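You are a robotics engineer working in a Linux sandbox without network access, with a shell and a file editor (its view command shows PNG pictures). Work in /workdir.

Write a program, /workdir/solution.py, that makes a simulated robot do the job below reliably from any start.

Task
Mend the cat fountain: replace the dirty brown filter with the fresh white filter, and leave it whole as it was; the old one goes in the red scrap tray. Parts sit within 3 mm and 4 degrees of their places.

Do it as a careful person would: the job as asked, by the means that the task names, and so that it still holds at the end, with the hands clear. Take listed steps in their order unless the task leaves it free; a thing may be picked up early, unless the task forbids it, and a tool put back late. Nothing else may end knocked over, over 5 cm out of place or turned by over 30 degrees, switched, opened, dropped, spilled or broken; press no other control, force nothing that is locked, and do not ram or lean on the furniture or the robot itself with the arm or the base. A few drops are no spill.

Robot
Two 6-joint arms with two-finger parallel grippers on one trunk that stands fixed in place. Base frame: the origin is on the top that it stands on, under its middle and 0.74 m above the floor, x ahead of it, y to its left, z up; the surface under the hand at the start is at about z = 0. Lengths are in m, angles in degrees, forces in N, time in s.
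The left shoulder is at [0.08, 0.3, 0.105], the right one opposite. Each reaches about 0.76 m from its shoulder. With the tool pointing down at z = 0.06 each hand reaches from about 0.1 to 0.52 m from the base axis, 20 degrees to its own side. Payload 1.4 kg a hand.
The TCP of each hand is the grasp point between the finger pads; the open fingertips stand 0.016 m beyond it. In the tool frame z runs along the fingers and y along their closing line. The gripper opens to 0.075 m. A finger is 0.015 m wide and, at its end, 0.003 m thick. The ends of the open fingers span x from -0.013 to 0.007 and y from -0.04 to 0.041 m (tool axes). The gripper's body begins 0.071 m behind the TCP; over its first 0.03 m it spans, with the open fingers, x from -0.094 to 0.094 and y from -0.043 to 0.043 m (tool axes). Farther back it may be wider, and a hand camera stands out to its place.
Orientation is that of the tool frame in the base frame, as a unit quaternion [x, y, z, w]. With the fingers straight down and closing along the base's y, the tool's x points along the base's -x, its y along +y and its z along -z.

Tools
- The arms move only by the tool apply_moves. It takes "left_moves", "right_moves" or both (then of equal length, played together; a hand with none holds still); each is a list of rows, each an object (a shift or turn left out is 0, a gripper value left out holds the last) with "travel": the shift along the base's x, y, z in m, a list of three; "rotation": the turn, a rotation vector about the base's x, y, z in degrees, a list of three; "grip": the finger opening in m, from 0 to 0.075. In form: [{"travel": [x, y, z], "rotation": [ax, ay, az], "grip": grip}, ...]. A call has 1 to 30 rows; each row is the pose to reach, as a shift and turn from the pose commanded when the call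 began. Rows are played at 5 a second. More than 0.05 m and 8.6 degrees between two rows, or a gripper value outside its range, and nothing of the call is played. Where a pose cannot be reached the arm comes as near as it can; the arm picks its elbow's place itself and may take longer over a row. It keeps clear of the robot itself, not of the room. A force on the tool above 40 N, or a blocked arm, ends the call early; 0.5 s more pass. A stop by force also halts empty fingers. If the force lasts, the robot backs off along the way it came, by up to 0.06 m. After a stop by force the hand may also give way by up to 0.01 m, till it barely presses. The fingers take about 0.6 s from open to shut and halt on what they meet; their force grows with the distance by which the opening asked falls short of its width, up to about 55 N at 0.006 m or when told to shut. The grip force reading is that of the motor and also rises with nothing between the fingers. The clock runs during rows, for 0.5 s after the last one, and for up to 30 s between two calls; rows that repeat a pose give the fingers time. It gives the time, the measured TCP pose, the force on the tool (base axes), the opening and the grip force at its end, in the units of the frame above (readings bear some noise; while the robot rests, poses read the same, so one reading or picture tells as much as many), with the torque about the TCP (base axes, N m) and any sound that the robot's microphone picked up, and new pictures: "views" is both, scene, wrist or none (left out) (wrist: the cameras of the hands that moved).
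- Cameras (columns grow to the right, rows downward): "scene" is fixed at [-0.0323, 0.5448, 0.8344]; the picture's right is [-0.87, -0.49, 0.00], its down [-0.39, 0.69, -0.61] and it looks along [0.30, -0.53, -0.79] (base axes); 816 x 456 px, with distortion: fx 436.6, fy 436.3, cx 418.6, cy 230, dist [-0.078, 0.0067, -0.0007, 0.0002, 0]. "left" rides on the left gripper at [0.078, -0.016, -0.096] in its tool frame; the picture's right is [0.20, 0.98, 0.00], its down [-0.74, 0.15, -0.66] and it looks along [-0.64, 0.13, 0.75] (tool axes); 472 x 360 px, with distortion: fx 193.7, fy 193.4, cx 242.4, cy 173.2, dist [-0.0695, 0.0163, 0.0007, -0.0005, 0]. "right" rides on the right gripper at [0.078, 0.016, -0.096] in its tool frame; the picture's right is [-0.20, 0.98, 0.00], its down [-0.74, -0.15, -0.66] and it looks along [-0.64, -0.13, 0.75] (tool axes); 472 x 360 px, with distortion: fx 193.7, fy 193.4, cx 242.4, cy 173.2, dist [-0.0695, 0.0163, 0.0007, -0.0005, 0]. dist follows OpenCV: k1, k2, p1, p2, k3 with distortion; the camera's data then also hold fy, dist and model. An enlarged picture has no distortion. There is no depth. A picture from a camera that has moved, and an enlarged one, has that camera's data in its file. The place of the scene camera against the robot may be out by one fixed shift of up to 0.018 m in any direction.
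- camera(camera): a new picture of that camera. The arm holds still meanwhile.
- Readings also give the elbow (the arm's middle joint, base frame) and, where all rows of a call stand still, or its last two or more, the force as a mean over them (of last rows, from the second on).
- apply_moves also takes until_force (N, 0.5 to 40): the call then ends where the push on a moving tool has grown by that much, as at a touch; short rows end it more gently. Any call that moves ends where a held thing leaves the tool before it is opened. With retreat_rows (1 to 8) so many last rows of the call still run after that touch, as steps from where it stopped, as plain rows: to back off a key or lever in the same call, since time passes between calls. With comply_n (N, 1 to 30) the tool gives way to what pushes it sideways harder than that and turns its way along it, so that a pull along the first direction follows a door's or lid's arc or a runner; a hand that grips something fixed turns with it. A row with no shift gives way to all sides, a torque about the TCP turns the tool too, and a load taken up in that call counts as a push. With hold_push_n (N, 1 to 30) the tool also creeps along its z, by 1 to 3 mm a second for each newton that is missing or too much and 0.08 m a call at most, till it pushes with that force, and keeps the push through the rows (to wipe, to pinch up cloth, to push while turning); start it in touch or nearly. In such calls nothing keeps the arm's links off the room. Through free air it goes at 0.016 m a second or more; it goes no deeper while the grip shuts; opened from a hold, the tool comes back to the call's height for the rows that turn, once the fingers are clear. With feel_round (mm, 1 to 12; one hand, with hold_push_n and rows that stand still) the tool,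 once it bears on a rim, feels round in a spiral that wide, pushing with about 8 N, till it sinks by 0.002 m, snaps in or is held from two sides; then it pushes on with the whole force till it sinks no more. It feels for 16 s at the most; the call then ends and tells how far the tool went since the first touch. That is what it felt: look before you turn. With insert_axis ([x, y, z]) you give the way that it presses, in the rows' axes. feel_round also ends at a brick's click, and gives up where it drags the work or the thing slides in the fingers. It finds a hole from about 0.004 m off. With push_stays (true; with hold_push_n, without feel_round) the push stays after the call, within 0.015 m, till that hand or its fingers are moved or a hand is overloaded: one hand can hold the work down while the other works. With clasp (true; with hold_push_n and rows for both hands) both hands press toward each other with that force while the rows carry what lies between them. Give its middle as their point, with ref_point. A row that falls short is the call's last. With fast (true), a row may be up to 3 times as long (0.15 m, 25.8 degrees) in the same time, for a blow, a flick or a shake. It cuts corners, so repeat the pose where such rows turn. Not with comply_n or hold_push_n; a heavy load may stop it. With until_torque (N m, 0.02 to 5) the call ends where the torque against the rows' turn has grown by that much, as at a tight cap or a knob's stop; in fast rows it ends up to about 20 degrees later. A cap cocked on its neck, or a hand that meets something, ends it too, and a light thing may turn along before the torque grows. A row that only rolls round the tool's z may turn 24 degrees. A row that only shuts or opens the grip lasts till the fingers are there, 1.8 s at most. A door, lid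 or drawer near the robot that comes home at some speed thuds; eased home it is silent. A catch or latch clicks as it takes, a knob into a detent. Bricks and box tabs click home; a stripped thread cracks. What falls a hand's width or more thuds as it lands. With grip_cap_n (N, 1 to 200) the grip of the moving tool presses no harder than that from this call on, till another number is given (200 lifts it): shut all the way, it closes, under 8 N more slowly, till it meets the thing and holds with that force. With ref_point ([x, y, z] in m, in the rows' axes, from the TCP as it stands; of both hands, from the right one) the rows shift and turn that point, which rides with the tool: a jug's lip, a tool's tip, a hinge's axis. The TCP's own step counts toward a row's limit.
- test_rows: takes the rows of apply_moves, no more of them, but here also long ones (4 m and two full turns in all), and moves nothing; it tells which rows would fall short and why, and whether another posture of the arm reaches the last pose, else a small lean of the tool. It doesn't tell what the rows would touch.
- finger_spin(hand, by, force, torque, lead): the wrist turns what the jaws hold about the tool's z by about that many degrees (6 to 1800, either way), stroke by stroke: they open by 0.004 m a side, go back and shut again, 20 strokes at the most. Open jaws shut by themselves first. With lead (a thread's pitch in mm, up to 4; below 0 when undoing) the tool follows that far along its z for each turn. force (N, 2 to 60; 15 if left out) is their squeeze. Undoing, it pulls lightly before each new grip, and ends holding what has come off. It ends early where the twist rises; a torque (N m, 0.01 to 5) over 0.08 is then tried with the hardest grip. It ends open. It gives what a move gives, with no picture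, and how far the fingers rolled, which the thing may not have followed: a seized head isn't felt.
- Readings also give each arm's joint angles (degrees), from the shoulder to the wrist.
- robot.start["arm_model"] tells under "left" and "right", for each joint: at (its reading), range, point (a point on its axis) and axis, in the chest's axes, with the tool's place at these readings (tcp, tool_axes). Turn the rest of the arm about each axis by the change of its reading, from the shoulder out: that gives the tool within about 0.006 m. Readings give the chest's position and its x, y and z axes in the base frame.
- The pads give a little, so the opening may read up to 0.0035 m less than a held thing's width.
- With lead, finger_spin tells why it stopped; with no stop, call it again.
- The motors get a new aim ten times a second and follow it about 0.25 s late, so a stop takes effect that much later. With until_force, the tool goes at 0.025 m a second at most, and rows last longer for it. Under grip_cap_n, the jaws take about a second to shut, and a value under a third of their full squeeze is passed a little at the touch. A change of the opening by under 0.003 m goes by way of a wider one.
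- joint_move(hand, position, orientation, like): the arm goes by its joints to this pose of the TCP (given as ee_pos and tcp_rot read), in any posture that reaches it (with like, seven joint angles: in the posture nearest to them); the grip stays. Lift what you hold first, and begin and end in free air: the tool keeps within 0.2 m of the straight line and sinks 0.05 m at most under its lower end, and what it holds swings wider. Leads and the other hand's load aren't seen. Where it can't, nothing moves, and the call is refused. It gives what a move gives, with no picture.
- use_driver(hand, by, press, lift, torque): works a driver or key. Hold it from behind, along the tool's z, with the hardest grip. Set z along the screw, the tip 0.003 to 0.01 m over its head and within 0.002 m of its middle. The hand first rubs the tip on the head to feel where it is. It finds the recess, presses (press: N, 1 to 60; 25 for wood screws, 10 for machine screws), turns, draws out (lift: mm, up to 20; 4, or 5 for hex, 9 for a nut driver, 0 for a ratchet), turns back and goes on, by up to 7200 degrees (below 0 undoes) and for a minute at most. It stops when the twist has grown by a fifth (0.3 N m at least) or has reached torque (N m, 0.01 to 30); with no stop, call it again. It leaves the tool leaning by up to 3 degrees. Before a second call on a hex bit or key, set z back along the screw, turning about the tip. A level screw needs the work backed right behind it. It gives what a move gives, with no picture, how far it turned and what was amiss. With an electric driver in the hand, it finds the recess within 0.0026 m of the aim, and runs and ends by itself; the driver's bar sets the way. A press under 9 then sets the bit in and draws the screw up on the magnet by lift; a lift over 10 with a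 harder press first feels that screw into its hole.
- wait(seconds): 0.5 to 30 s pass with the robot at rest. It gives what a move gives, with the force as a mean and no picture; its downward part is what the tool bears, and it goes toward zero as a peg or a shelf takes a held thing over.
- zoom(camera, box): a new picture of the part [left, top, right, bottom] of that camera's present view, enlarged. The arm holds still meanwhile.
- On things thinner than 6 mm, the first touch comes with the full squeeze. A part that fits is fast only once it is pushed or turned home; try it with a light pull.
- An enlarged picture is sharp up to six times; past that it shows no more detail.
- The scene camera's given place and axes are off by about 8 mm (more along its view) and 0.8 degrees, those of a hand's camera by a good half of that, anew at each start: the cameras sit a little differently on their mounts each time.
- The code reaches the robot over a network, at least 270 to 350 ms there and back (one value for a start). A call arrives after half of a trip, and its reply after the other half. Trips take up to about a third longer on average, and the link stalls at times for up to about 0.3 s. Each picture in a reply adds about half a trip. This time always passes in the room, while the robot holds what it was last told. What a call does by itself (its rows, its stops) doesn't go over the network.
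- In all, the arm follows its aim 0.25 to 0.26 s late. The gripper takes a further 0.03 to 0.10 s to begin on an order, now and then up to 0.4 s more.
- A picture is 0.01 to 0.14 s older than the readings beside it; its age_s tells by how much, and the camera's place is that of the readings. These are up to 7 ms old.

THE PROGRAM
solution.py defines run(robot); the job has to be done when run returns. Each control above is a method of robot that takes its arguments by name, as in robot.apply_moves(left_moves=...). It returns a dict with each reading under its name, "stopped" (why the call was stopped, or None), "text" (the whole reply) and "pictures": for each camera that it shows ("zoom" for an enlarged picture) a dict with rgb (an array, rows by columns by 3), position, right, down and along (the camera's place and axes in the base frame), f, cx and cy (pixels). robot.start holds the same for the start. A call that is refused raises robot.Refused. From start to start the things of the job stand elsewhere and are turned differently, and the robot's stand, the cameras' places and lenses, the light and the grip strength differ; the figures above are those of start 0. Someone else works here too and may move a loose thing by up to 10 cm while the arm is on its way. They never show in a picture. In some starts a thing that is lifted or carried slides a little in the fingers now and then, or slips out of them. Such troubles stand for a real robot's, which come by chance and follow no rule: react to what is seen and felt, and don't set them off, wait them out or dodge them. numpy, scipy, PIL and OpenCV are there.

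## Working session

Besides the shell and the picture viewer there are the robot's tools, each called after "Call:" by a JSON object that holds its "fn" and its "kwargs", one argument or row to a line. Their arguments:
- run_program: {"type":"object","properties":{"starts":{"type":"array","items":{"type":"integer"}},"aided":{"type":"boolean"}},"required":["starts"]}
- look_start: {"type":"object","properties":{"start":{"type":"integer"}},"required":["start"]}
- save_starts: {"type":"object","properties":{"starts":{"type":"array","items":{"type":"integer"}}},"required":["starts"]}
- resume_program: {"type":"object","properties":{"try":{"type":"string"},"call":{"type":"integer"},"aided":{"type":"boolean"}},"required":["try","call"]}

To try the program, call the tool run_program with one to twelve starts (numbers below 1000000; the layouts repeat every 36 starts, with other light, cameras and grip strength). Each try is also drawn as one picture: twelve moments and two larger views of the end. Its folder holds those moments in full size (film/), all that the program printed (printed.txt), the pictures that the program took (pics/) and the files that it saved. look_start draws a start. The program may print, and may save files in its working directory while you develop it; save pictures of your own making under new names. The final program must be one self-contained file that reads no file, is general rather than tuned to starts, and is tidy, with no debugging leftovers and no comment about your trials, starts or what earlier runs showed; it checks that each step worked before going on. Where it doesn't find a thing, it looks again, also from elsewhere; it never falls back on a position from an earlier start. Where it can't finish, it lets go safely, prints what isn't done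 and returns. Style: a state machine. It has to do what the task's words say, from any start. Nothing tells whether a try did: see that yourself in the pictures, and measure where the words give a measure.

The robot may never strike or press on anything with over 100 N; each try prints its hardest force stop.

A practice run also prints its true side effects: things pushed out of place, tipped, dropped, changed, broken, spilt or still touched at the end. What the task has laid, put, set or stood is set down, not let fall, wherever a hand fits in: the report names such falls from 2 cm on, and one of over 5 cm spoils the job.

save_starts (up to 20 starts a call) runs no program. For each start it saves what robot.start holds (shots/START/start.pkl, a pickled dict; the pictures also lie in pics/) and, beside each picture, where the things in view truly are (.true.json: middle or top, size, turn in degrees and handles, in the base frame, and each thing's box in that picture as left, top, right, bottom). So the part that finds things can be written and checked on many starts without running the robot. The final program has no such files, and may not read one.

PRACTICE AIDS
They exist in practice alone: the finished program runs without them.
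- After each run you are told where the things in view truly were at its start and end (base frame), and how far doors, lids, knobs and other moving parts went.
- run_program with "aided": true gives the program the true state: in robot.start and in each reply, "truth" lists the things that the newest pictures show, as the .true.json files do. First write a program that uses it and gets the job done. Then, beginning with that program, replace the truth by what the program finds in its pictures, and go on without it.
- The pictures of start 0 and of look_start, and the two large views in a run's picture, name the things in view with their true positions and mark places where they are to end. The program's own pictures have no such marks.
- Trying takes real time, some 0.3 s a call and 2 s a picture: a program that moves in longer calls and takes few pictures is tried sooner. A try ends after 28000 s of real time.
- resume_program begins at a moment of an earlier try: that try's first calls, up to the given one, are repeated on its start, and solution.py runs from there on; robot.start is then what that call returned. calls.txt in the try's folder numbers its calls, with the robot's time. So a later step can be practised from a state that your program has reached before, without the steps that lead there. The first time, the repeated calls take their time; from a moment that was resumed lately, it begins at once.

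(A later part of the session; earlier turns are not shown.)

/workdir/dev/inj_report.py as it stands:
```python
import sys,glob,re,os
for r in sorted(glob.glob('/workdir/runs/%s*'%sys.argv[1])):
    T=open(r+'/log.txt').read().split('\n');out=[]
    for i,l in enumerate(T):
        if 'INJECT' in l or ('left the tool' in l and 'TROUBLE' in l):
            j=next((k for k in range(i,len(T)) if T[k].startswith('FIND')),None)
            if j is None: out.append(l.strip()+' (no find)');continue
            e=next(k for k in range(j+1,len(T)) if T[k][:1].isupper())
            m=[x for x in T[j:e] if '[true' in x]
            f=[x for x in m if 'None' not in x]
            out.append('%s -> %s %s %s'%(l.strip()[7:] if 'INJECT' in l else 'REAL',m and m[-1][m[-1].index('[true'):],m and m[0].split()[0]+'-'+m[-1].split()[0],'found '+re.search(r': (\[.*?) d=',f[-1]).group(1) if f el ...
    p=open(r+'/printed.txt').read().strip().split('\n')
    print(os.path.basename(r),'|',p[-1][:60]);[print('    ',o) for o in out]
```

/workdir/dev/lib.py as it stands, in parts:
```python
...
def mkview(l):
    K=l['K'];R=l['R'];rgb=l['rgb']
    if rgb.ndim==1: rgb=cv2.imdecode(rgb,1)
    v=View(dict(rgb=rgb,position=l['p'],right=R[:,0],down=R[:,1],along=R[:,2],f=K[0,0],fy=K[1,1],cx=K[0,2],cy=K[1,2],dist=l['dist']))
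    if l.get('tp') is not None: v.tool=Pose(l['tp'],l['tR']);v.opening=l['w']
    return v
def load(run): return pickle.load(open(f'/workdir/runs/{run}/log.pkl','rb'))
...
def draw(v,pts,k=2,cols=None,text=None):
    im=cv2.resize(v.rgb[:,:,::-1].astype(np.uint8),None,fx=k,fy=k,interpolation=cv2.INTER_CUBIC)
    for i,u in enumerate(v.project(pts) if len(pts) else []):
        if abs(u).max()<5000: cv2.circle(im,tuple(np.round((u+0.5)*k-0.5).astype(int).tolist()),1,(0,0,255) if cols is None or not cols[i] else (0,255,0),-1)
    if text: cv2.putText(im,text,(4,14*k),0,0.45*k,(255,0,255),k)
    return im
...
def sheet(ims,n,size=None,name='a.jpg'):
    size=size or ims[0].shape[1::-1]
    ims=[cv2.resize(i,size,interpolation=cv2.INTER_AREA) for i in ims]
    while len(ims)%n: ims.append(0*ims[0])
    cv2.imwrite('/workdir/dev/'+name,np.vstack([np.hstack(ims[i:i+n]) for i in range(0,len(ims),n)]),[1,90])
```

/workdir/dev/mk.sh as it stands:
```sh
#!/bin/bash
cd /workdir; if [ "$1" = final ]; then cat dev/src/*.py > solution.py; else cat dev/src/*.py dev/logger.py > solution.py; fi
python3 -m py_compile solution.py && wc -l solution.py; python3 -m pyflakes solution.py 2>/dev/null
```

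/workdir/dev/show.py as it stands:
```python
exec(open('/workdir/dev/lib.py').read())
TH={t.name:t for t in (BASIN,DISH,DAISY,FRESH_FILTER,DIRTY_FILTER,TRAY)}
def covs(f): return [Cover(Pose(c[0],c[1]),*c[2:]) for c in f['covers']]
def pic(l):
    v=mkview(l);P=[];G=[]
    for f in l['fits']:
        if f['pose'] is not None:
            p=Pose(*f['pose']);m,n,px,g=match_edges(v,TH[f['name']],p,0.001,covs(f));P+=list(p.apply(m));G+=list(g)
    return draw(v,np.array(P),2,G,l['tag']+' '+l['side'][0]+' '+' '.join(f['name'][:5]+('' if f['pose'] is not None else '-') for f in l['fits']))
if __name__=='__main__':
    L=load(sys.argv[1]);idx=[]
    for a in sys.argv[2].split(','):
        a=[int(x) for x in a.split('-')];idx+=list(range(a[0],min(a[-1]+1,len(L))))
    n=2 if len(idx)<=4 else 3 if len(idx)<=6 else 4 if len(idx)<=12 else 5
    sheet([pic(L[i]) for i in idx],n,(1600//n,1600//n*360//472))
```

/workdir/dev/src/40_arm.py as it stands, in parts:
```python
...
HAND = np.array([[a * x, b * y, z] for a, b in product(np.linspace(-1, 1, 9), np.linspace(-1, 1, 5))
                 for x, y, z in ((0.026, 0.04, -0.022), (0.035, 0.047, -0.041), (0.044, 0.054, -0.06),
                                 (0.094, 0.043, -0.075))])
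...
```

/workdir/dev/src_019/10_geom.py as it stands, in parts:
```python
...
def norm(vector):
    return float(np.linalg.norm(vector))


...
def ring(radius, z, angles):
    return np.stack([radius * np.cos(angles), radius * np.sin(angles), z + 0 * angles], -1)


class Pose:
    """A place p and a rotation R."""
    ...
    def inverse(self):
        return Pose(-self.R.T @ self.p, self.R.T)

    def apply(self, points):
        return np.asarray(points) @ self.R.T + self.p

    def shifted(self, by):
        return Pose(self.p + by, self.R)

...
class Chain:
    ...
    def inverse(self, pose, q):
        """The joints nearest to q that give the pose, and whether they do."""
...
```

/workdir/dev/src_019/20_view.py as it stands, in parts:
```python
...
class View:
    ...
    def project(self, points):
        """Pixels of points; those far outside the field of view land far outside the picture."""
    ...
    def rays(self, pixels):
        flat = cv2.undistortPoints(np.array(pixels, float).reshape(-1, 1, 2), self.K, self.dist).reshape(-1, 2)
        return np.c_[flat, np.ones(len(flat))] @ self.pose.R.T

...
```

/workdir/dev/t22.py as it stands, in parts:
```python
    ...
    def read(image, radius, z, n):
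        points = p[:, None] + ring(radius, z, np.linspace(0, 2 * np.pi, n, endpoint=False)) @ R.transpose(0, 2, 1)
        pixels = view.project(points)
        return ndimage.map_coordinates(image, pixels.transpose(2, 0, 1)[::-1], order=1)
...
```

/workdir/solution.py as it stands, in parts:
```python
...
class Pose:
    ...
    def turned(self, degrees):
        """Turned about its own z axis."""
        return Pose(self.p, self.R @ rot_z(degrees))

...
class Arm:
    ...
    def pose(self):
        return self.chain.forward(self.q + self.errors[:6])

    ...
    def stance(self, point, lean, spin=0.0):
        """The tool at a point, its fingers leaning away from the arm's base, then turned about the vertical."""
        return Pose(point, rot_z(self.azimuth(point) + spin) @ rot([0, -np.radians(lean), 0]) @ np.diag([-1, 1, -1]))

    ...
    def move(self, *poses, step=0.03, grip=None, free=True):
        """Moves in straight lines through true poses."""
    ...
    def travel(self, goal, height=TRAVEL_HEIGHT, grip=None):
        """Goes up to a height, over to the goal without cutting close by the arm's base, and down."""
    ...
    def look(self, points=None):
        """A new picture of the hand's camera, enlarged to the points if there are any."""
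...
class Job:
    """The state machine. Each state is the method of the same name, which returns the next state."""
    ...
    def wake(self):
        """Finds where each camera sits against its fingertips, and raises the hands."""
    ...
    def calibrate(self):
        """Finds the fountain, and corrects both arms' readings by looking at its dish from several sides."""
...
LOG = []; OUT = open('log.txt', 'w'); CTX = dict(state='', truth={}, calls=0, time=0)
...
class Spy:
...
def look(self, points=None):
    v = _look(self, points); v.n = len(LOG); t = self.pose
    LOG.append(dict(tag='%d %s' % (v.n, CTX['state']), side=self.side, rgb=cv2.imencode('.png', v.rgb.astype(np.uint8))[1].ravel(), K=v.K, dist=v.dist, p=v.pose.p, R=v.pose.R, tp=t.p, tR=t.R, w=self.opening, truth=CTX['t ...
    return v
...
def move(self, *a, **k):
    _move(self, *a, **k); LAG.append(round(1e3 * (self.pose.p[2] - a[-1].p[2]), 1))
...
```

```bash
cd /workdir/dev; python3 inj_report.py 023; python3 inj_report.py 021; sed -n '/INJECT/,$p' ../runs/023_start6/log.txt | cut -c1-220 | head -60
```

```text
023_start0 | Not done: daisy aside; dish aside; dirty filter into the tra
     daisy d=0.128 -> [true [226, -242] z 0 tilt 180 yaw 123.0] #33-#37 found [ 235.6 -246.7   39.9] tilt 179.6 yaw 72.8
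023_start1 | Not done: daisy aside; dish aside; dirty filter into the tra
     daisy d=0.150 -> [true [259, 146] z 0 tilt 180 yaw 75.0] #31-#35 found [251.9 154.6  40.5] tilt 179.2 yaw 33.0
023_start10 | CARRY: the daisy slipped out of the fingers
     daisy d=0.198 -> [true [301, 181] z 0 tilt 0 yaw -37.0] #34-#38 found [309.3 177.    3. ] tilt 0.5 yaw 96.0
023_start11 | Not done: daisy aside; dish aside; dirty filter into the tra
     daisy d=0.159 -> [true [224, -157] z 0 tilt 180 yaw 48.0] #33-#37 found [ 227.6 -163.2   38.3] tilt 179.5 yaw 38.8
023_start13 | Not done: daisy aside; dish aside; dirty filter into the tra
     daisy d=0.165 -> [true [290, 140] z -13 tilt 158 yaw 100.0] #32-#36 found [296.4 134.3  40.8] tilt 157.5 yaw -14.3
023_start2 | Not done: daisy aside; dish aside; dirty filter into the tra
     daisy d=0.131 -> [true [129, 209] z -20 tilt 151 yaw -107.0] #35-#55 NOT FOUND
023_start3 | CARRY: the daisy slipped out of the fingers
     daisy d=0.158 -> [true [203, 245] z 0 tilt 0 yaw -72.0] #32-#36 found [201.1 249.4   5.7] tilt 0.8 yaw 154.0
023_start4 | Not done: daisy aside; dish aside; dirty filter into the tra
     daisy d=0.150 -> [true [227, -132] z -12 tilt 23 yaw -160.0] #35-#39 found [ 222.2 -147.4    6.9] tilt 22.9 yaw -159.9
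023_start5 | Not done: daisy aside; dish aside; dirty filter into the tra
     daisy d=0.193 -> [true [368, -131] z 0 tilt 180 yaw 57.0] #31-#33 found [ 367.4 -142.8   27.5] tilt 179.2 yaw -58.9
023_start6 | Not done: daisy aside; dish aside; dirty filter into the tra
     daisy d=0.182 -> [true [241, -198] z 0 tilt 0 yaw -116.0] #36-#40 found [ 244.6 -200.2    3.1] tilt 0.6 yaw -161.4
023_start7 | CARRY: the daisy slipped out of the fingers
     daisy d=0.154 -> [true [198, -340] z 0 tilt 0 yaw -117.0] #34-#42 found [ 210.2 -340.6   -1.9] tilt 0.8 yaw -114.9
023_start9 | Not done: daisy aside; dish aside; dirty filter into the tra
     daisy d=0.167 -> [true [283, -208] z 0 tilt 0 yaw -73.0] #34-#38 found [ 285.2 -216.6    2.4] tilt 0.2 yaw -74.3
021_start0 | CARRY: the daisy slipped out of the fingers
     daisy d=0.128 -> [true [261, -125] z 79 tilt 16 yaw -160.0] #31-#35 found [ 269.5 -133.4   95.9] tilt 17.2 yaw -113.8
021_start1 | Not done: daisy aside; dish aside; dirty filter into the tra
     daisy d=0.150 -> [true [134, 240] z -16 tilt 158 yaw -128.0] #30-#34 found [131.6 244.7  42.4] tilt 158.3 yaw 169.9
021_start10 | CARRY: the daisy slipped out of the fingers
     daisy d=0.198 -> [true [278, 198] z 0 tilt 0 yaw -120.0] #32-#36 found [287.8 194.3   3.7] tilt 0.6 yaw 57.4
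021_start11 | Not done: daisy aside; dish aside; dirty filter into the tra
     daisy d=0.159 -> [true [223, -163] z 0 tilt 180 yaw 43.0] #33-#37 found [ 226.4 -169.    38.7] tilt 179.5 yaw 33.5
021_start13 | CARRY: the daisy slipped out of the fingers
     daisy d=0.165 -> [true [270, 300] z 4 tilt 0 yaw -136.0] #30-#34 found [276.9 300.3  13.7] tilt 1.3 yaw 133.4
021_start2 | CARRY: the daisy slipped out of the fingers
     daisy d=0.131 -> [true [248, 65] z 89 tilt 0 yaw -70.0] #33-#37 found [244.9  70.4  91. ] tilt 0.3 yaw 109.9
021_start3 | CARRY: the daisy slipped out of the fingers
     daisy d=0.158 -> [true [200, 242] z 0 tilt 0 yaw -66.0] #31-#35 found [198.4 245.7   5.7] tilt 0.7 yaw 114.5
021_start4 | CARRY: the daisy slipped out of the fingers
     daisy d=0.150 -> [true [197, -201] z 0 tilt 0 yaw -169.0] #35-#39 found [ 191.  -208.2    3.2] tilt 0.7 yaw -125.0
021_start5 | CARRY: the daisy slipped out of the fingers
     daisy d=0.193 -> [true [313, -218] z 0 tilt 0 yaw -119.0] #32-#34 found [ 307.9 -230.3   -5.2] tilt 1.4 yaw -30.2
021_start6 | CARRY: the daisy slipped out of the fingers
     daisy d=0.182 -> [true [257, -235] z 0 tilt 0 yaw -125.0] #36-#40 found [ 260.  -236.8    3.4] tilt 0.4 yaw -169.6
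021_start7 | Not done: daisy aside; dish aside; dirty filter into the tra
     daisy d=0.154 -> [true [217, -165] z 0 tilt 0 yaw -128.0] #35-#39 found [ 221.7 -168.1    4.4] tilt 0.6 yaw -125.6
021_start9 | CARRY: the daisy slipped out of the fingers
     daisy d=0.167 -> [true [337, -344] z 0 tilt 0 yaw -38.0] #35-#37 found [ 332.8 -358.6   -4.7] tilt 2.0 yaw -83.9
  INJECT daisy d=0.182
   !! apply_moves None | heard: thud | thud
   #35 r daisy: None guess [  58.5 -593.2  137.7]  [true [241, -198] z 0 tilt 0 yaw -116.0]
   #35 r daisy~: None guess [  58.5 -593.2  137.7]  [true [241, -198] z 0 tilt 0 yaw -116.0]
   grip 0.0000 -> 0.0000
  TROUBLE Trouble('the daisy slipped out of the fingers')
FIND ('daisy', 'aside')  call 79 t=142
   grip 0.0475 -> 0.0477
   #36 r daisy: None guess [  58.4 -593.4    0. ]  [true [241, -198] z 0 tilt 0 yaw -116.0]
   #36 r daisy~: None guess [  58.4 -593.4    0. ]  [true [241, -198] z 0 tilt 0 yaw -116.0]
   #38 l daisy: None guess [  58.4 -593.4    0. ]  [true [241, -198] z 0 tilt 0 yaw -116.0]
   #38 l daisy~: None guess [  58.4 -593.4    0. ]  [true [241, -198] z 0 tilt 0 yaw -116.0]
   #40 l daisy~: [ 244.6 -200.2    3.1] tilt 0.6 yaw -161.4 d=[ 0.6 -0.2  3.1]  [true [241, -198] z 0 tilt 0 yaw -116.0]
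PLAN ('daisy', 'aside')  call 88 t=161
   plan right ('lean 15', '[  60. -592.    0.] tilt 0.0 yaw 50.2', 'r 0.21 0.29')
APPROACH ('daisy', 'aside')  call 96 t=178
   #44 r daisy: [ 245.1 -194.8   -2.5] tilt 0.4 yaw -160.4 d=[ 0.5  5.4 -5.6]  [true [241, -198] z 0 tilt 0 yaw -116.0]
   plan right ('lean 15', '[  60. -592.    0.] tilt 0.0 yaw 50.1', 'r 0.21 0.29')
GRASP ('daisy', 'aside')  call 101 t=188
   lower r=0.21: False off [ 0.5 -0.1 -1.2] lags [-1.5, 1.4, 0.2, -0.9, -1.3, -1.2]
   #45 r daisy: [ 244.6 -195.1   -1.7] tilt 0.4 yaw -160.8 d=[-0.5 -0.3  0.8]  [true [241, -198] z 0 tilt 0 yaw -116.0]
   lower r=0.21: True off [ 0.8  0.7 15.7] lags [3.2, 7.3, 15.7]
  TROUBLE Trouble('the hand met something over the daisy')
FIND ('daisy', 'aside')  call 115 t=211
   grip 0.0475 -> 0.0473
   #46 r daisy: [ 246.6 -198.7   -2.2] tilt 0.8 yaw -160.6 d=[ 1.9 -3.5 -0.5]  [true [241, -198] z 0 tilt 0 yaw -116.0]
PLAN ('daisy', 'aside')  call 118 t=217
   plan right ('lean 15', '[ 300. -456.    0.] tilt 0.0 yaw 107.9', 'r 0.21 0.29')
APPROACH ('daisy', 'aside')  call 126 t=228
   #50 r daisy: [ 245.2 -194.8   -2.4] tilt 0.5 yaw -160.4 d=[-1.3  3.8 -0.3]  [true [241, -198] z 0 tilt 0 yaw -116.0]
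   plan right ('lean 15', '[ 300. -456.    0.] tilt 0.0 yaw 107.0', 'r 0.21 0.29')
GRASP ('daisy', 'aside')  call 131 t=238
   lower r=0.21: False off [ 1.7  1.1 -0.2] lags [0.2, -0.8, -1.0, -0.9, -0.7, -0.2]
   #51 r daisy: [ 244.3 -195.    -2.2] tilt 0.5 yaw -160.6 d=[-0.9 -0.1  0.2]  [true [241, -198] z 0 tilt 0 yaw -116.0]
   lower r=0.21: True off [ 0.2 -0.4 16.5] lags [1.1, 8.0]
  TROUBLE Trouble('the hand met something over the daisy')
FIND ('daisy', 'aside')  call 144 t=258
   grip 0.0475 -> 0.0472
   #52 r daisy: [ 246.4 -198.6   -2.2] tilt 0.7 yaw -160.6 d=[ 2.1 -3.6 -0. ]  [true [241, -198] z 0 tilt 0 yaw -116.0]
PLAN ('daisy', 'aside')  call 147 t=264
   plan right ('lean 15', '[  60. -596.    0.] tilt 0.0 yaw 51.0', 'r 0.21 0.30')
APPROACH ('daisy', 'aside')  call 155 t=275
   #56 r daisy: [ 245.1 -194.7   -2.4] tilt 0.4 yaw -160.5 d=[-1.2  3.9 -0.1]  [true [241, -198] z 0 tilt 0 yaw -116.0]
   plan right ('lean 15', '[  60. -596.    0.] tilt 0.0 yaw 49.9', 'r 0.21 0.30')
GRASP ('daisy', 'aside')  call 160 t=285
   lower r=0.21: False off [1.7 1.1 0.1] lags [0.6, 2.5, 0.4, -0.2, 0.1]
   #57 r daisy: [ 244.2 -195.1   -2.4] tilt 0.5 yaw -160.6 d=[-0.9 -0.4 -0. ]  [true [241, -198] z 0 tilt 0 yaw -116.0]
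   lower r=0.21: True off [-0.8  1.1 14.4] lags [5.1, 14.4]
  TROUBLE Trouble('the hand met something over the daisy')
FIND ('daisy', 'aside')  call 171 t=303
   grip 0.0475 -> 0.0470
   #58 r daisy: [ 246.7 -199.    -2.5] tilt 0.7 yaw -160.7 d=[ 2.5 -3.8 -0.1]  [true [241, -198] z 0 tilt 0 yaw -116.0]
PLAN ('daisy', 'aside')  call 174 t=309
   plan right ('lean 15', '[ 300. -456.    0.] tilt 0.0 yaw 107.8', 'r 0.21 0.29')
APPROACH ('daisy', 'aside')  call 182 t=320
   #62 r daisy: [ 245.3 -194.7   -2.3] tilt 0.4 yaw -160.5 d=[-1.3  4.3  0.2]  [true [241, -198] z 0 tilt 0 yaw -116.0]
   plan right ('lean 15', '[ 300. -456.    0.] tilt 0.0 yaw 106.9', 'r 0.21 0.29')
GRASP ('daisy', 'aside')  call 187 t=331
   lower r=0.21: False off [1.6 2.3 1.9] lags [0.4, 0.5, 1.2, 0.6, 1.9]
   #63 r daisy: [ 244.6 -195.8   -2.3] tilt 0.6 yaw -160.7 d=[-0.7 -1.1  0. ]  [true [241, -198] z 0 tilt 0 yaw -116.0]
```

```bash
cd /workdir/dev; sed -n '/INJECT/,$p' ../runs/023_start9/log.txt | cut -c1-220 | head -40;  sed -n '/INJECT/,$p' ../runs/023_start4/log.txt | cut -c1-220 | head -30; diff src_019/60_plan.py src/60_plan.py | head -80; grep -n "HAND\b" -A3 src_019/40_arm.py
```

```text
  INJECT daisy d=0.167
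   !! apply_moves None | heard: thud | thud
   #33 r daisy: None guess [ 322.2 -483.1  141.2]  [true [283, -208] z 0 tilt 0 yaw -73.0]
   #33 r daisy~: None guess [ 322.2 -483.1  141.2]  [true [283, -208] z 0 tilt 0 yaw -73.0]
   grip 0.0000 -> 0.0000
  TROUBLE Trouble('the daisy slipped out of the fingers')
FIND ('daisy', 'aside')  call 74 t=127
   grip 0.0475 -> 0.0473
   #34 r daisy: None guess [ 322.3 -483.2    0. ]  [true [283, -208] z 0 tilt 0 yaw -73.0]
   #34 r daisy~: None guess [ 322.3 -483.2    0. ]  [true [283, -208] z 0 tilt 0 yaw -73.0]
   #36 l daisy: None guess [ 322.3 -483.2    0. ]  [true [283, -208] z 0 tilt 0 yaw -73.0]
   #36 l daisy~: None guess [ 322.3 -483.2    0. ]  [true [283, -208] z 0 tilt 0 yaw -73.0]
   #38 l daisy~: [ 285.2 -216.6    2.4] tilt 0.2 yaw -74.3 d=[ 1.2 -0.6  2.4]  [true [283, -208] z 0 tilt 0 yaw -73.0]
PLAN ('daisy', 'aside')  call 83 t=141
   plan right ('lean 15', '[ 392. -472.    0.] tilt 0.0 yaw -122.0', 'r 0.24 0.37')
APPROACH ('daisy', 'aside')  call 91 t=156
   #42 r daisy: [ 286.1 -214.5   -2.3] tilt 0.5 yaw -73.9 d=[ 0.9  2.1 -4.7]  [true [283, -208] z 0 tilt 0 yaw -73.0]
   plan right ('lean 15', '[ 392. -472.    0.] tilt 0.0 yaw -142.0', 'r 0.24 0.37')
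GRASP ('daisy', 'aside')  call 95 t=163
   lower r=0.24: False off [ 0.4 -1.  -0.7] lags [0.3, -0.4, 2.3, 0.8, -0.5, -0.7]
   #43 r daisy: [ 284.1 -214.    -1.8] tilt 0.8 yaw -73.8 d=[-1.9  0.6  0.5]  [true [283, -208] z 0 tilt 0 yaw -73.0]
   lower r=0.24: True off [ 3.  -0.5  7.1] lags [0.2, 0.2, 7.1]
  TROUBLE Trouble('the hand met something over the daisy')
FIND ('daisy', 'aside')  call 106 t=182
   grip 0.0475 -> 0.0478
   #44 r daisy: [ 287.5 -217.2   -2. ] tilt 0.8 yaw -73.9 d=[ 3.4 -3.3 -0.2]  [true [283, -208] z 0 tilt 0 yaw -73.0]
PLAN ('daisy', 'aside')  call 109 t=188
   plan right ('lean 15', '[ 384. -476.    0.] tilt 0.0 yaw -132.4', 'r 0.24 0.37')
APPROACH ('daisy', 'aside')  call 117 t=198
   #48 r daisy: [ 285.5 -214.1   -2.2] tilt 0.6 yaw -73.6 d=[-2.   3.1 -0.2]  [true [283, -208] z 0 tilt 0 yaw -73.0]
   plan right ('lean 15', '[ 384. -476.    0.] tilt 0.0 yaw -143.0', 'r 0.24 0.37')
GRASP ('daisy', 'aside')  call 121 t=207
   lower r=0.24: False off [ 1.5  1.4 -0.9] lags [-0.5, -0.8, -0.8, -2.0, -0.9]
   #49 r daisy: [ 284.3 -214.3   -1.9] tilt 0.7 yaw -73.9 d=[-1.2 -0.2  0.3]  [true [283, -208] z 0 tilt 0 yaw -73.0]
   lower r=0.24: True off [ 0.9 -0.1  7.7] lags [-0.8, 0.4, 7.7]
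  TROUBLE Trouble('the hand met something over the daisy')
FIND ('daisy', 'aside')  call 131 t=223
   grip 0.0475 -> 0.0476
   #50 r daisy: [ 287.7 -218.1   -2.1] tilt 0.9 yaw -74.1 d=[ 3.4 -3.9 -0.2]  [true [283, -208] z 0 tilt 0 yaw -73.0]
PLAN ('daisy', 'aside')  call 134 t=229
  INJECT daisy d=0.150
   !! apply_moves None | heard: thud | thud
   #34 r daisy: None guess [  59.7 -624.2  138.9]  [true [227, -132] z -12 tilt 23 yaw -160.0]
   #34 r daisy~: None guess [  59.7 -624.2  138.9]  [true [227, -132] z -12 tilt 23 yaw -160.0]
   grip 0.0000 -> 0.0000
  TROUBLE Trouble('the daisy slipped out of the fingers')
FIND ('daisy', 'aside')  call 88 t=152
   grip 0.0475 -> 0.0471
   #35 r daisy: None guess [  59.6 -624.4    0. ]  [true [227, -132] z -12 tilt 23 yaw -160.0]
   #35 r daisy~: None guess [  59.6 -624.4    0. ]  [true [227, -132] z -12 tilt 23 yaw -160.0]
   #37 l daisy: None guess [  59.6 -624.4    0. ]  [true [227, -132] z -12 tilt 23 yaw -160.0]
   #37 l daisy~: None guess [  59.6 -624.4    0. ]  [true [227, -132] z -12 tilt 23 yaw -160.0]
   #39 l daisy~: [ 222.2 -147.4    6.9] tilt 22.9 yaw -159.9 d=[ 2.2 -7.4  6.9]  [true [227, -132] z -12 tilt 23 yaw -160.0]
PLAN ('daisy', 'aside')  call 97 t=171
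   plan right None
   plan left None
  TROUBLE Trouble('neither arm can take the daisy aside')
FIND ('daisy', 'aside')  call 109 t=200
   grip 0.0475 -> 0.0470
   #46 r daisy: [ 224.9 -146.1    3. ] tilt 23.3 yaw -160.1 d=[ 2.7  1.3 -3.9]  [true [227, -132] z -12 tilt 23 yaw -160.0]
PLAN ('daisy', 'aside')  call 113 t=212
   plan right None
   plan left None
  TROUBLE Trouble('neither arm can take the daisy aside')
FIND ('daisy', 'aside')  call 125 t=236
   grip 0.0475 -> 0.0471
   #53 r daisy: [ 224.9 -145.9    2.9] tilt 23.2 yaw -160.0 d=[-0.   0.2 -0.1]  [true [227, -132] z -12 tilt 23 yaw -160.0]
PLAN ('daisy', 'aside')  call 129 t=248
   plan right None
   plan left None
15,17c15,19
< def clears_fountain(tool, fountain):
<     housing = tool.apply(HOUSING) - fountain
<     return not ((np.hypot(*housing[:, :2].T) < BASIN.radius + 0.015) & (housing[:, 2] < BASIN.body[1] + 0.012)).any()
---
> def keeps_clear(tool, fountain):
>     """Whether the hand stays off the table, the basin's wall and the dish's edge."""
>     hand = tool.apply(HAND) - fountain
>     on_wall = (np.abs(np.hypot(*hand[:, :2].T) - BASIN.radius + 0.005) < 0.014) & (hand[:, 2] < 0.1)
>     return hand[:, 2].min() > 0.003 and not on_wall.any()
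26c28
<         if not (clears_fountain(low, fountain) and arm.joints(high)[1] and arm.joints(low)[1]):
---
>         if not (keeps_clear(low, fountain) and arm.joints(high)[1] and arm.joints(low)[1]):
46,51c48,64
< def other_grips(part):
<     """The part's poses in the tool's axes when a filter is held by its rim, or the daisy by its stem."""
<     radius, z, slant, roll = part.other_grip
<     for turn, half_turns in product(range(0, 360, 15), (0, 1)):
<         pinch = Pose([radius, 0.0, z], rot([0.0, -np.radians(slant), 0.0])).turned(roll + 180 * half_turns)
<         yield (Pose(np.zeros(3), rot_z(turn)) @ pinch @ Pose(-PINCH)).inverse()
---
> def rim_grips(part, pose):
>     """The ways to pinch a part's rim, steepest first: its pose in the tool's axes, and its pose once pinched.
>     The fingers can't lie flat on the table, so they tip up a part that does."""
>     radius, z, _ = part.rim
>     middle, grips = pose.apply(z * UP), []
>     for turn, roll in product(range(0, 360, 15), (90, -90)):
>         pinch = Pose([radius, 0.0, z], rot([0.0, -np.pi / 2, 0.0])).turned(roll)
>         tool = Pose(np.zeros(3), rot_z(turn)) @ pinch @ Pose(-PINCH)
>         lean = 180 - (pose @ tool).tilt
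>         if lean < (100 if pose.tilt > 120 else 55):
>             tip = rot(np.radians(max(lean - 65, 0)) * unit(np.cross(UP, (pose @ tool).R[:, 2]) + 1e-9))
>             grips.append((lean, tool.inverse(), Pose(middle + tip @ (pose.p - middle), tip @ pose.R)))
>     return [grip[1:] for grip in sorted(grips, key=lambda grip: grip[0])]
> 
> 
> def drawn_back(tool):
>     return tool @ Pose(-0.04 * UP)
55,56c68,69
<     """How the arm takes a part that lies on edge or upside down, and tips it so far over the spot that it will sink
<     onto its foot, or None: the part's pose in the tool's axes, its pose when lifted, and its pose on the spot."""
---
>     """How the arm takes a part that lies on edge or upside down, and lays it nearly flat on the spot, or None:
>     the part's pose in the tool's axes, and its poses when pinched, when lifted and when laid."""
60,62c73,79
<     def fits(pose):
<         tool = pose @ in_hand.inverse()
<         return tool.apply(HOUSING)[:, 2].min() > 0.015 and clears_fountain(tool, fountain) and arm.joints(tool)[1]
---
>     def fits(pose, low=False):
>         tools = pose @ in_hand.inverse(), drawn_back(pose @ in_hand.inverse())
>         if not all(keeps_clear(tool, fountain) and arm.joints(tool)[1] for tool in tools):
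>             return False
>         middles, radii = arm.balls(arm.joints(tools[1])[0])
>         gaps = np.maximum(np.hypot(*(middles - fountain)[:, :2].T) - BASIN.radius, middles[:, 2] - 0.1) - radii
>         return not low or gaps.min() > 0
66,67c83,86
<     for in_hand in sorted(other_grips(part), key=lambda each: -(pose @ each.inverse()).tilt):
<         if (pose @ in_hand.inverse()).tilt < 125 or not fits(pose) or not fits(pose.shifted(0.03 * UP)):
---
>     for in_hand, pinched in rim_grips(part, pose):
>         highs = (hanging(clear, rot(angle * outward) @ pinched.R, CARRY_HEIGHT) for angle in np.arange(0, 0.9, 0.1))
>         high = fits(pinched, low=pose.tilt > 120) and next(filter(fits, highs), None)
>         if not high or not arm.permits([each @ in_hand.inverse() for each in (high, pinched)]):
69,71c88
<         highs = (hanging(clear, rot(angle * outward) @ pose.R, CARRY_HEIGHT) for angle in np.arange(0, 0.9, 0.1))
<         high = next(filter(fits, highs), None)
<         for lean, spin, roll in product((65, 60, 55), sorted(range(-100, 101, 20), key=abs), (0, 90, -90, 180)):
---
>         for lean, spin, roll in product((65, 60, 55), sorted(range(-100, 101, 20), key=abs), (90, -90)):
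74,76c91,93
<             if high and laid.tilt < 72 and fits(laid) and fits(over):
<                 if arm.permits([each @ in_hand.inverse() for each in (high, pose, high, over, laid)]):
<                     return in_hand, high, laid
---
>             if laid.tilt < 90 and fits(laid, low=True) and fits(over):
>                 if arm.permits([each @ in_hand.inverse() for each in (high, over, laid)]):
>                     return in_hand, pinched, high, laid
110c127
```

```bash
cd /workdir/dev; cat lib.py | head -40; cat > t32.py <<'E'
exec(open('/workdir/dev/lib.py').read())
np.set_printoptions(suppress=True,precision=0,linewidth=200)
for run,n,off,F in (('023_start6',45,15.7,(0.2415,-0.056)),('023_start6',51,16.5,(0.2415,-0.056)),('023_start9',43,7.1,(0.282,-0.066))):
    L=load(run);l=L[n];T=Pose(l['tp'],l['tR']).shifted(np.array([0,0,-0.025+off*1e-3]))
    print(run,T.p*1e3,'lean',180-T.tilt,'tool x dir',T.R[:,0]*100)
    P=ring(0.091,0.094,np.radians(np.arange(0,360,6)))+[*F,0]
    Q=T.inverse().apply(P);k=np.argsort(np.linalg.norm(Q,axis=1))[:12]
    print(Q[np.sort(k)].T*1e3)
E
python3 t32.py; ls ../runs/023_start6/film
```

```text
import glob,pickle,os,time,json,sys
for _f in sorted(glob.glob('/workdir/dev/src/*.py')): exec(compile(open(_f).read(),_f,'exec'))
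np.set_printoptions(suppress=True,linewidth=170,precision=1)
def mkview(l):
    K=l['K'];R=l['R'];rgb=l['rgb']
    if rgb.ndim==1: rgb=cv2.imdecode(rgb,1)
    v=View(dict(rgb=rgb,position=l['p'],right=R[:,0],down=R[:,1],along=R[:,2],f=K[0,0],fy=K[1,1],cx=K[0,2],cy=K[1,2],dist=l['dist']))
    if l.get('tp') is not None: v.tool=Pose(l['tp'],l['tR']);v.opening=l['w']
    return v
def load(run): return pickle.load(open(f'/workdir/runs/{run}/log.pkl','rb'))
def byTag(L,t): return mkview([l for l in L if l['tag']==t][-1])
def draw(v,pts,k=2,cols=None,text=None):
    im=cv2.resize(v.rgb[:,:,::-1].astype(np.uint8),None,fx=k,fy=k,interpolation=cv2.INTER_CUBIC)
    for i,u in enumerate(v.project(pts) if len(pts) else []):
        if abs(u).max()<5000: cv2.circle(im,tuple(np.round((u+0.5)*k-0.5).astype(int).tolist()),1,(0,0,255) if cols is None or not cols[i] else (0,255,0),-1)
    if text: cv2.putText(im,text,(4,14*k),0,0.45*k,(255,0,255),k)
    return im
def drawfit(v,thing,pose,covers=(),k=2,text=None):
    if pose is None: return draw(v,[],k,text=(text or '')+' NONE')
    m,n,px,g=match_edges(v,thing,pose,0.001,covers)
    return draw(v,pose.apply(m),k,g,text)
def sheet(ims,n,size=None,name='a.jpg'):
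    size=size or ims[0].shape[1::-1]
    ims=[cv2.resize(i,size,interpolation=cv2.INTER_AREA) for i in ims]
    while len(ims)%n: ims.append(0*ims[0])
    cv2.imwrite('/workdir/dev/'+name,np.vstack([np.hstack(ims[i:i+n]) for i in range(0,len(ims),n)]),[1,90])
023_start6 [ 245. -197.   50.] lean 15.254127586927297 tool x dir [-49. -83. -26.]
[[-40. -40. -42. -44. -47. -52. -57. -63. -69. -76. -84. -92.]
 [ 73.  63.  54.  45.  36.  28.  20.  12.   6.  -0.  -5. -10.]
 [-35. -35. -35. -34. -33. -32. -30. -28. -27. -25. -22. -20.]]
023_start6 [ 243. -197.   50.] lean 15.198804482418382 tool x dir [-49. -83. -26.]
[[-39. -40. -41. -44. -47. -52. -57. -63. -69. -76. -84. -92.]
 [ 72.  62.  53.  44.  35.  27.  19.  11.   5.  -1.  -6. -10.]
 [-35. -35. -34. -34. -33. -31. -30. -28. -26. -24. -22. -20.]]
023_start9 [ 284. -215.   40.] lean 14.54679196862071 tool x dir [-74. -63. -25.]
[[-23. -26. -31. -36. -42. -49. -56. -64. -72. -81. -90. -99.]
 [ 84.  75.  67.  59.  52.  45.  40.  35.  31.  27.  25.  24.]
 [-49. -49. -47. -46. -44. -43. -41. -39. -37. -34. -32. -30.]]
00_0s.png
01_20s.png
02_46s.png
03_66s.png
04_89s.png
05_111s.png
06_144s.png
07_174s.png
08_209s.png
09_249s.png
10_317s.png
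11_354s.png
```

```bash
cd /workdir/dev; python3 - <<'E'
import cv2,numpy as np
a=[cv2.imread('/workdir/runs/023_start6/film/'+f) for f in ('08_209s.png','09_249s.png')]
print(a[0].shape)
h,w=a[0].shape[:2]
b=[cv2.resize(x[int(.15*h):int(.8*h),int(.35*w):int(.85*w)],None,fx=2,fy=2,interpolation=cv2.INTER_CUBIC) for x in a]
cv2.imwrite('a.jpg',np.hstack(b))
E
cat t30.py | head -30; cat t31.py | head -30
```

```text
(400, 640, 3)
__name__='x';exec(open('/workdir/dev/show.py').read())
from collections import defaultdict
from multiprocessing import Pool
def one(run):
    out=[]
    for i,l in enumerate(load(run)):
        for f in l['fits']:
            if 'filter' not in f['name'] or f['pose'] is None: continue
            v=mkview(l);th=TH[f['name']];p=Pose(*f['pose'])
            g=match_edges(v,replace(th,edges=th.edges[-1:]),p,0.001,())[3]
            out.append((f['name'][:5],l['tag'].split()[1],f['rough'],int(g.sum()),run,i))
    return out
runs=[os.path.basename(r) for r in sorted(glob.glob('/workdir/runs/019_*')+glob.glob('/workdir/runs/020_*')+glob.glob('/workdir/runs/016_*'))]
D=defaultdict(list)
for o in map(one,runs):
    for x in o: D[x[:3]].append(x[3:])
for k in sorted(D): print(k,len(D[k]),np.percentile([x[0] for x in D[k]],[0,5,25,50]),[x for x in D[k] if x[0]<10][:2] if k[2] else '')
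exec(open('/workdir/dev/lib.py').read())
ims=[]
for n,side in ((0,'left'),(12,'left'),(21,'left'),(5,'right'),(14,'left'),(9,'right')):
    st=pickle.load(open(f'/workdir/shots/{n}/start.pkl','rb'));v=View(st['pictures']['scene'])
    T=Pose(st[side+'_ee_pos'],Rotation.from_quat(st[side+'_tcp_rot']).as_matrix())
    c=v.project(T.apply([[0,0,-0.06]]))[0];k=4;h=65
    M=np.array([[k,0,-k*(c[0]-h)],[0,k,-k*(c[1]-h)]],float)
    im=cv2.warpAffine(v.rgb[:,:,::-1].astype(np.uint8),M,(2*h*k,2*h*k),flags=cv2.INTER_CUBIC);im=(255*(im/255)**.55).astype(np.uint8)
    def line(P,col):
        u=v.project(T.apply(P))@M[:,:2].T+M[:,2];cv2.polylines(im,[np.round(u).astype(np.int32)],True,col,1)
    line([[-.048,-.09,-.071],[-.048,.09,-.071],[.048,.09,-.071],[.048,-.09,-.071]],(0,0,255))
    line([[-.094,-.043,-.071],[-.094,.043,-.071],[.094,.043,-.071],[.094,-.043,-.071]],(0,255,0))
    line([[0,-.04,.016],[0,.04,.016]],(255,255,0))
    ims.append(im)
sheet(ims,3)
```

View /workdir/dev/a.jpg

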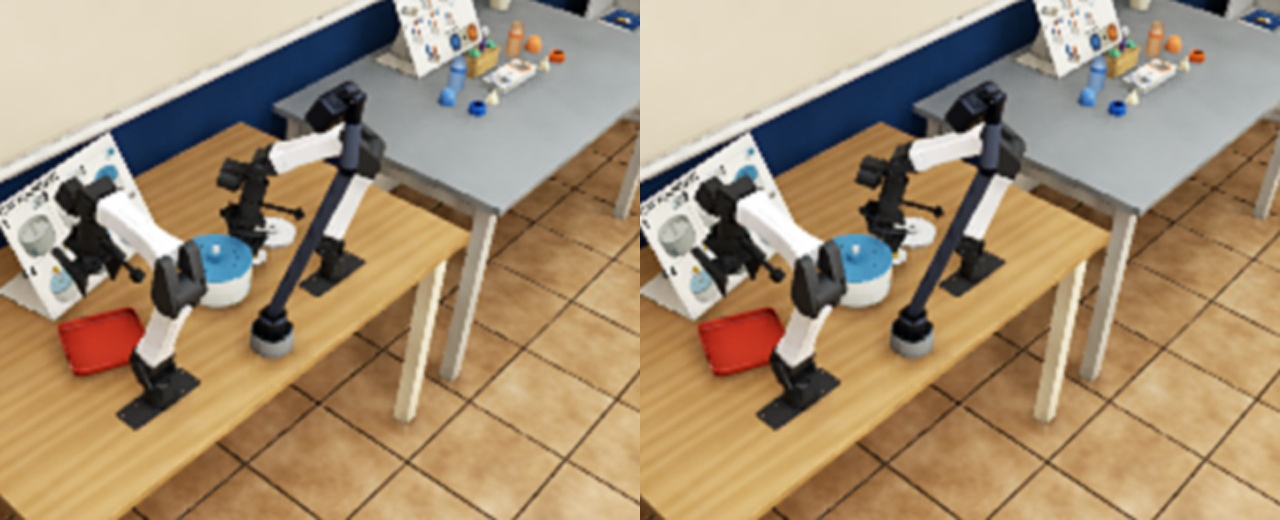

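```bash
cd /workdir/dev; ./mk.sh; cat >> ../solution.py <<'E'

def run(robot):
    spy = Spy(robot); job = Job(spy)
    try:
        job.wake(); job.calibrate()
        L, R = job.arms
        R.travel(R.stance(np.array([0.30, -0.12, 0.2]), 15), grip=0.055)
        L.travel(L.stance(np.array([0.22, 0.12, 0.24]), 45, -15))
        CTX['state'] = 'shape'
        for grip in (0.055,):
            for roll in (0, 30, 60, 90, -30, -60, -90):
                R.move(R.stance(np.array([0.30, -0.12, 0.2]), 15).turned(roll), grip=grip)
                L.look(R.pose.apply([[x, y, z] for x in (-.08, .08) for y in (-.08, .08) for z in (0.02, -0.12)]))
                LOG[-1]['other'] = (R.pose.p, R.pose.R)
    finally:
        pickle.dump(LOG, open('log.pkl', 'wb'))
E
```

```text
1699 solution.py
```

Call:
{"fn": "run_program", "kwargs": {
  "starts": [1],
  "aided": true
}}

```text
start 1: the program ran to its end; ended at 100 s after 50 calls; force stops 0; side effects: none; picture: runs/024_start1/film.png
truly, at the start (base frame, m): fountain basin middle [0.306, -0.006, 0.063], turned -64.0 degrees; fresh white filter middle [0.26, -0.307, 0.013], turned 177.0 degrees; blue fountain dish middle [0.306, -0.006, 0.095], turned -64.0 degrees; daisy spout middle [0.306, -0.006, 0.13], turned -64.0 degrees; scrap tray top [0.326, 0.287, 0.004], turned -93.0 degrees; red scrap tray middle [0.326, 0.287, 0.013], turned -93.0 degrees; leaflet middle [0.634, 0.024, 0.133], turned -90.0 degrees; can of pet food middle [0.65, 0.58, 0.055], turned -82.0 degrees
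truly, at the end (base frame, m): fountain basin middle [0.306, -0.006, 0.063], turned -64.0 degrees; fresh white filter middle [0.26, -0.307, 0.013], turned 177.0 degrees; blue fountain dish middle [0.306, -0.006, 0.095], turned -64.0 degrees; daisy spout middle [0.306, -0.006, 0.13], turned -64.0 degrees; scrap tray top [0.326, 0.287, 0.004], turned -93.0 degrees; red scrap tray middle [0.326, 0.287, 0.013], turned -93.0 degrees; leaflet middle [0.634, 0.024, 0.133], turned -90.0 degrees
```

```bash
cd /workdir/dev; cat > t33.py <<'E'
exec(open('/workdir/dev/lib.py').read())
L=[l for l in load('024_start1') if 'other' in l];ims=[]
for l in L[:6]:
    v=mkview(l);T=Pose(*l['other']);v.rgb=255*(v.rgb/255)**.6
    im=draw(v,[],2)
    e=T.inverse().apply(v.pose.p);print(e*1e3)
    for k in range(4):
        x,y,z=np.abs(HAND[k]);P=[[a*x,b*y,-z] for a,b in ((1,1),(1,-1),(-1,-1),(-1,1))]
        cv2.polylines(im,[np.round(v.project(T.apply(P))*2).astype(np.int32)],True,(0,255,0),1)
    cv2.polylines(im,[np.round(v.project(T.apply([[0,-.0275,.016],[0,.0275,.016]]))*2).astype(np.int32)],True,(0,0,255),2)
    ims.append(im)
sheet(ims,3,(600,458))
E
python3 t33.py
```

```text
[-96.4 360.5 -24.2]
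[ 95.5 360.1 -22.4]
[262.8 263.9 -23.1]
[359.6  97.3 -24.7]
[-261.1  266.1  -27.7]
[-360.6   97.3  -26.6]
```

View /workdir/dev/a.jpg

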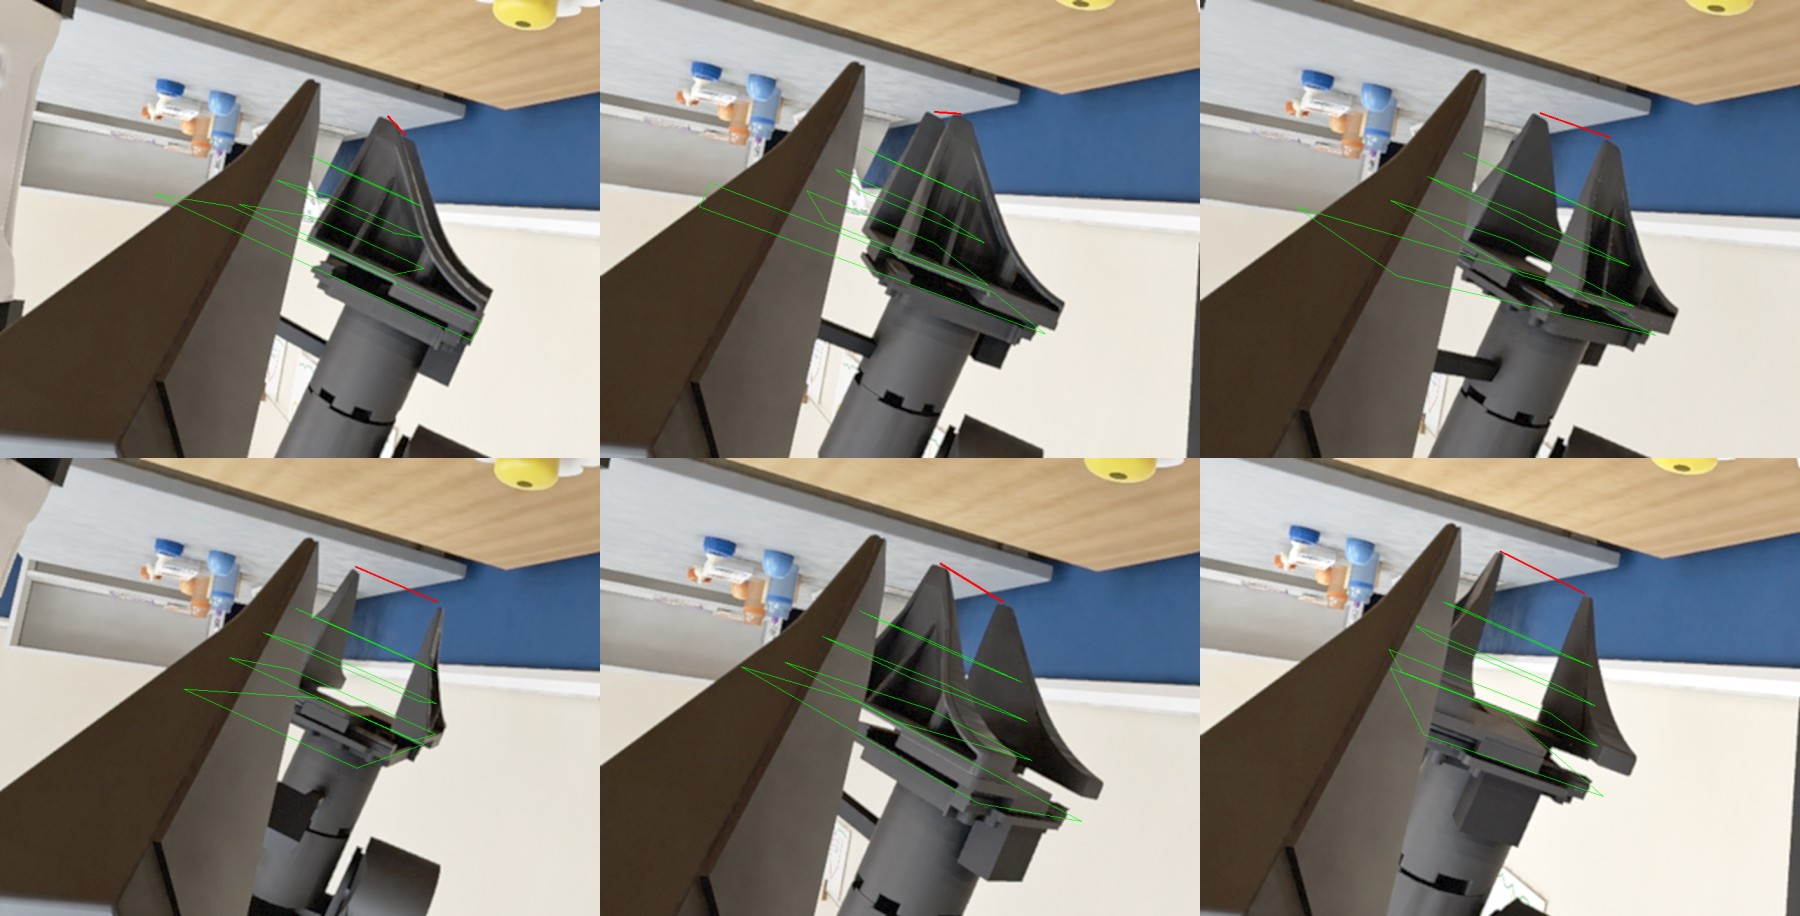

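```bash
cd /workdir/dev; cat > t34.py <<'E'
exec(open('/workdir/dev/lib.py').read())
L=[l for l in load('024_start1') if 'other' in l]
def on(i,px,axis,val):
    v=mkview(L[i]);T=Pose(*L[i]['other']);e=T.inverse().apply(v.pose.p);r=v.rays(np.array(px)*472/600)@T.R
    print(((e+r*((val-e[axis])/r[:,axis])[:,None])*1e3).round(0))
on(0,[(378,118),(390,120),(412,175),(425,215),(445,250),(487,292),(480,312),(470,345),(310,240),(315,275),(445,385),(310,388),(390,425)],1,0.033)
on(3,[(439,608),(440,660),(441,700),(443,725),(440,740),(410,765),(395,715)],0,0.0)
E
python3 t34.py; python3 - <<'E'
import pickle
s=pickle.load(open('/workdir/shots/0/start.pkl','rb'))
for k,v in s['arm_model']['left'].items(): print(k,v)
E
```

```text
[[   3.   33.   12.]
 [  -4.   33.   13.]
 [ -28.   33.  -10.]
 [ -44.   33.  -27.]
 [ -62.   33.  -40.]
 [ -92.   33.  -51.]
 [ -93.   33.  -63.]
 [ -95.   33.  -81.]
 [   8.   33.  -65.]
 [  -3.   33.  -81.]
 [ -92.   33. -105.]
 [ -26.   33. -136.]
 [ -73.   33. -136.]]
[[   0.  136. -225.]
 [   0.  148. -250.]
 [   0.  157. -268.]
 [   0.  163. -279.]
 [   0.  164. -287.]
 [   0.  154. -305.]
 [   0.  137. -286.]]
at [0.49, 25.19, 0.0, 76.08, 79.46, 89.39, 0.71]
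range [[-148.0, 173.0], [-88.0, 118.0], [0.0, 0.0], [2.0, 175.0], [-88.0, 88.0], [2.0, 178.0], [-118.0, 118.0]]
point [[0.06, 0.3, -0.0409], [0.08, 0.2998, 0.0], [0.08, 0.2998, 0.0], [0.1924, 0.2988, 0.2389], [0.4443, 0.2967, 0.2499], [0.4829, 0.2964, 0.1754], [0.443, 0.2963, 0.1406]]
axis [[0.0, 0.0, -1.0], [0.0086, 1.0, 0.0], [0.0, 0.0, 0.0], [0.0086, 1.0, 0.0], [0.0086, 1.0, 0.0], [0.9999, -0.0086, -0.0127], [0.0128, 0.0105, 0.9999]]
slides [False, False, False, False, False, False, False]
tcp [0.3973, 0.2948, 0.0102]
tool_axes [[-0.9999, -0.0038, 0.0128], [-0.004, 0.9999, -0.0104], [-0.0128, -0.0105, -0.9999]]
```

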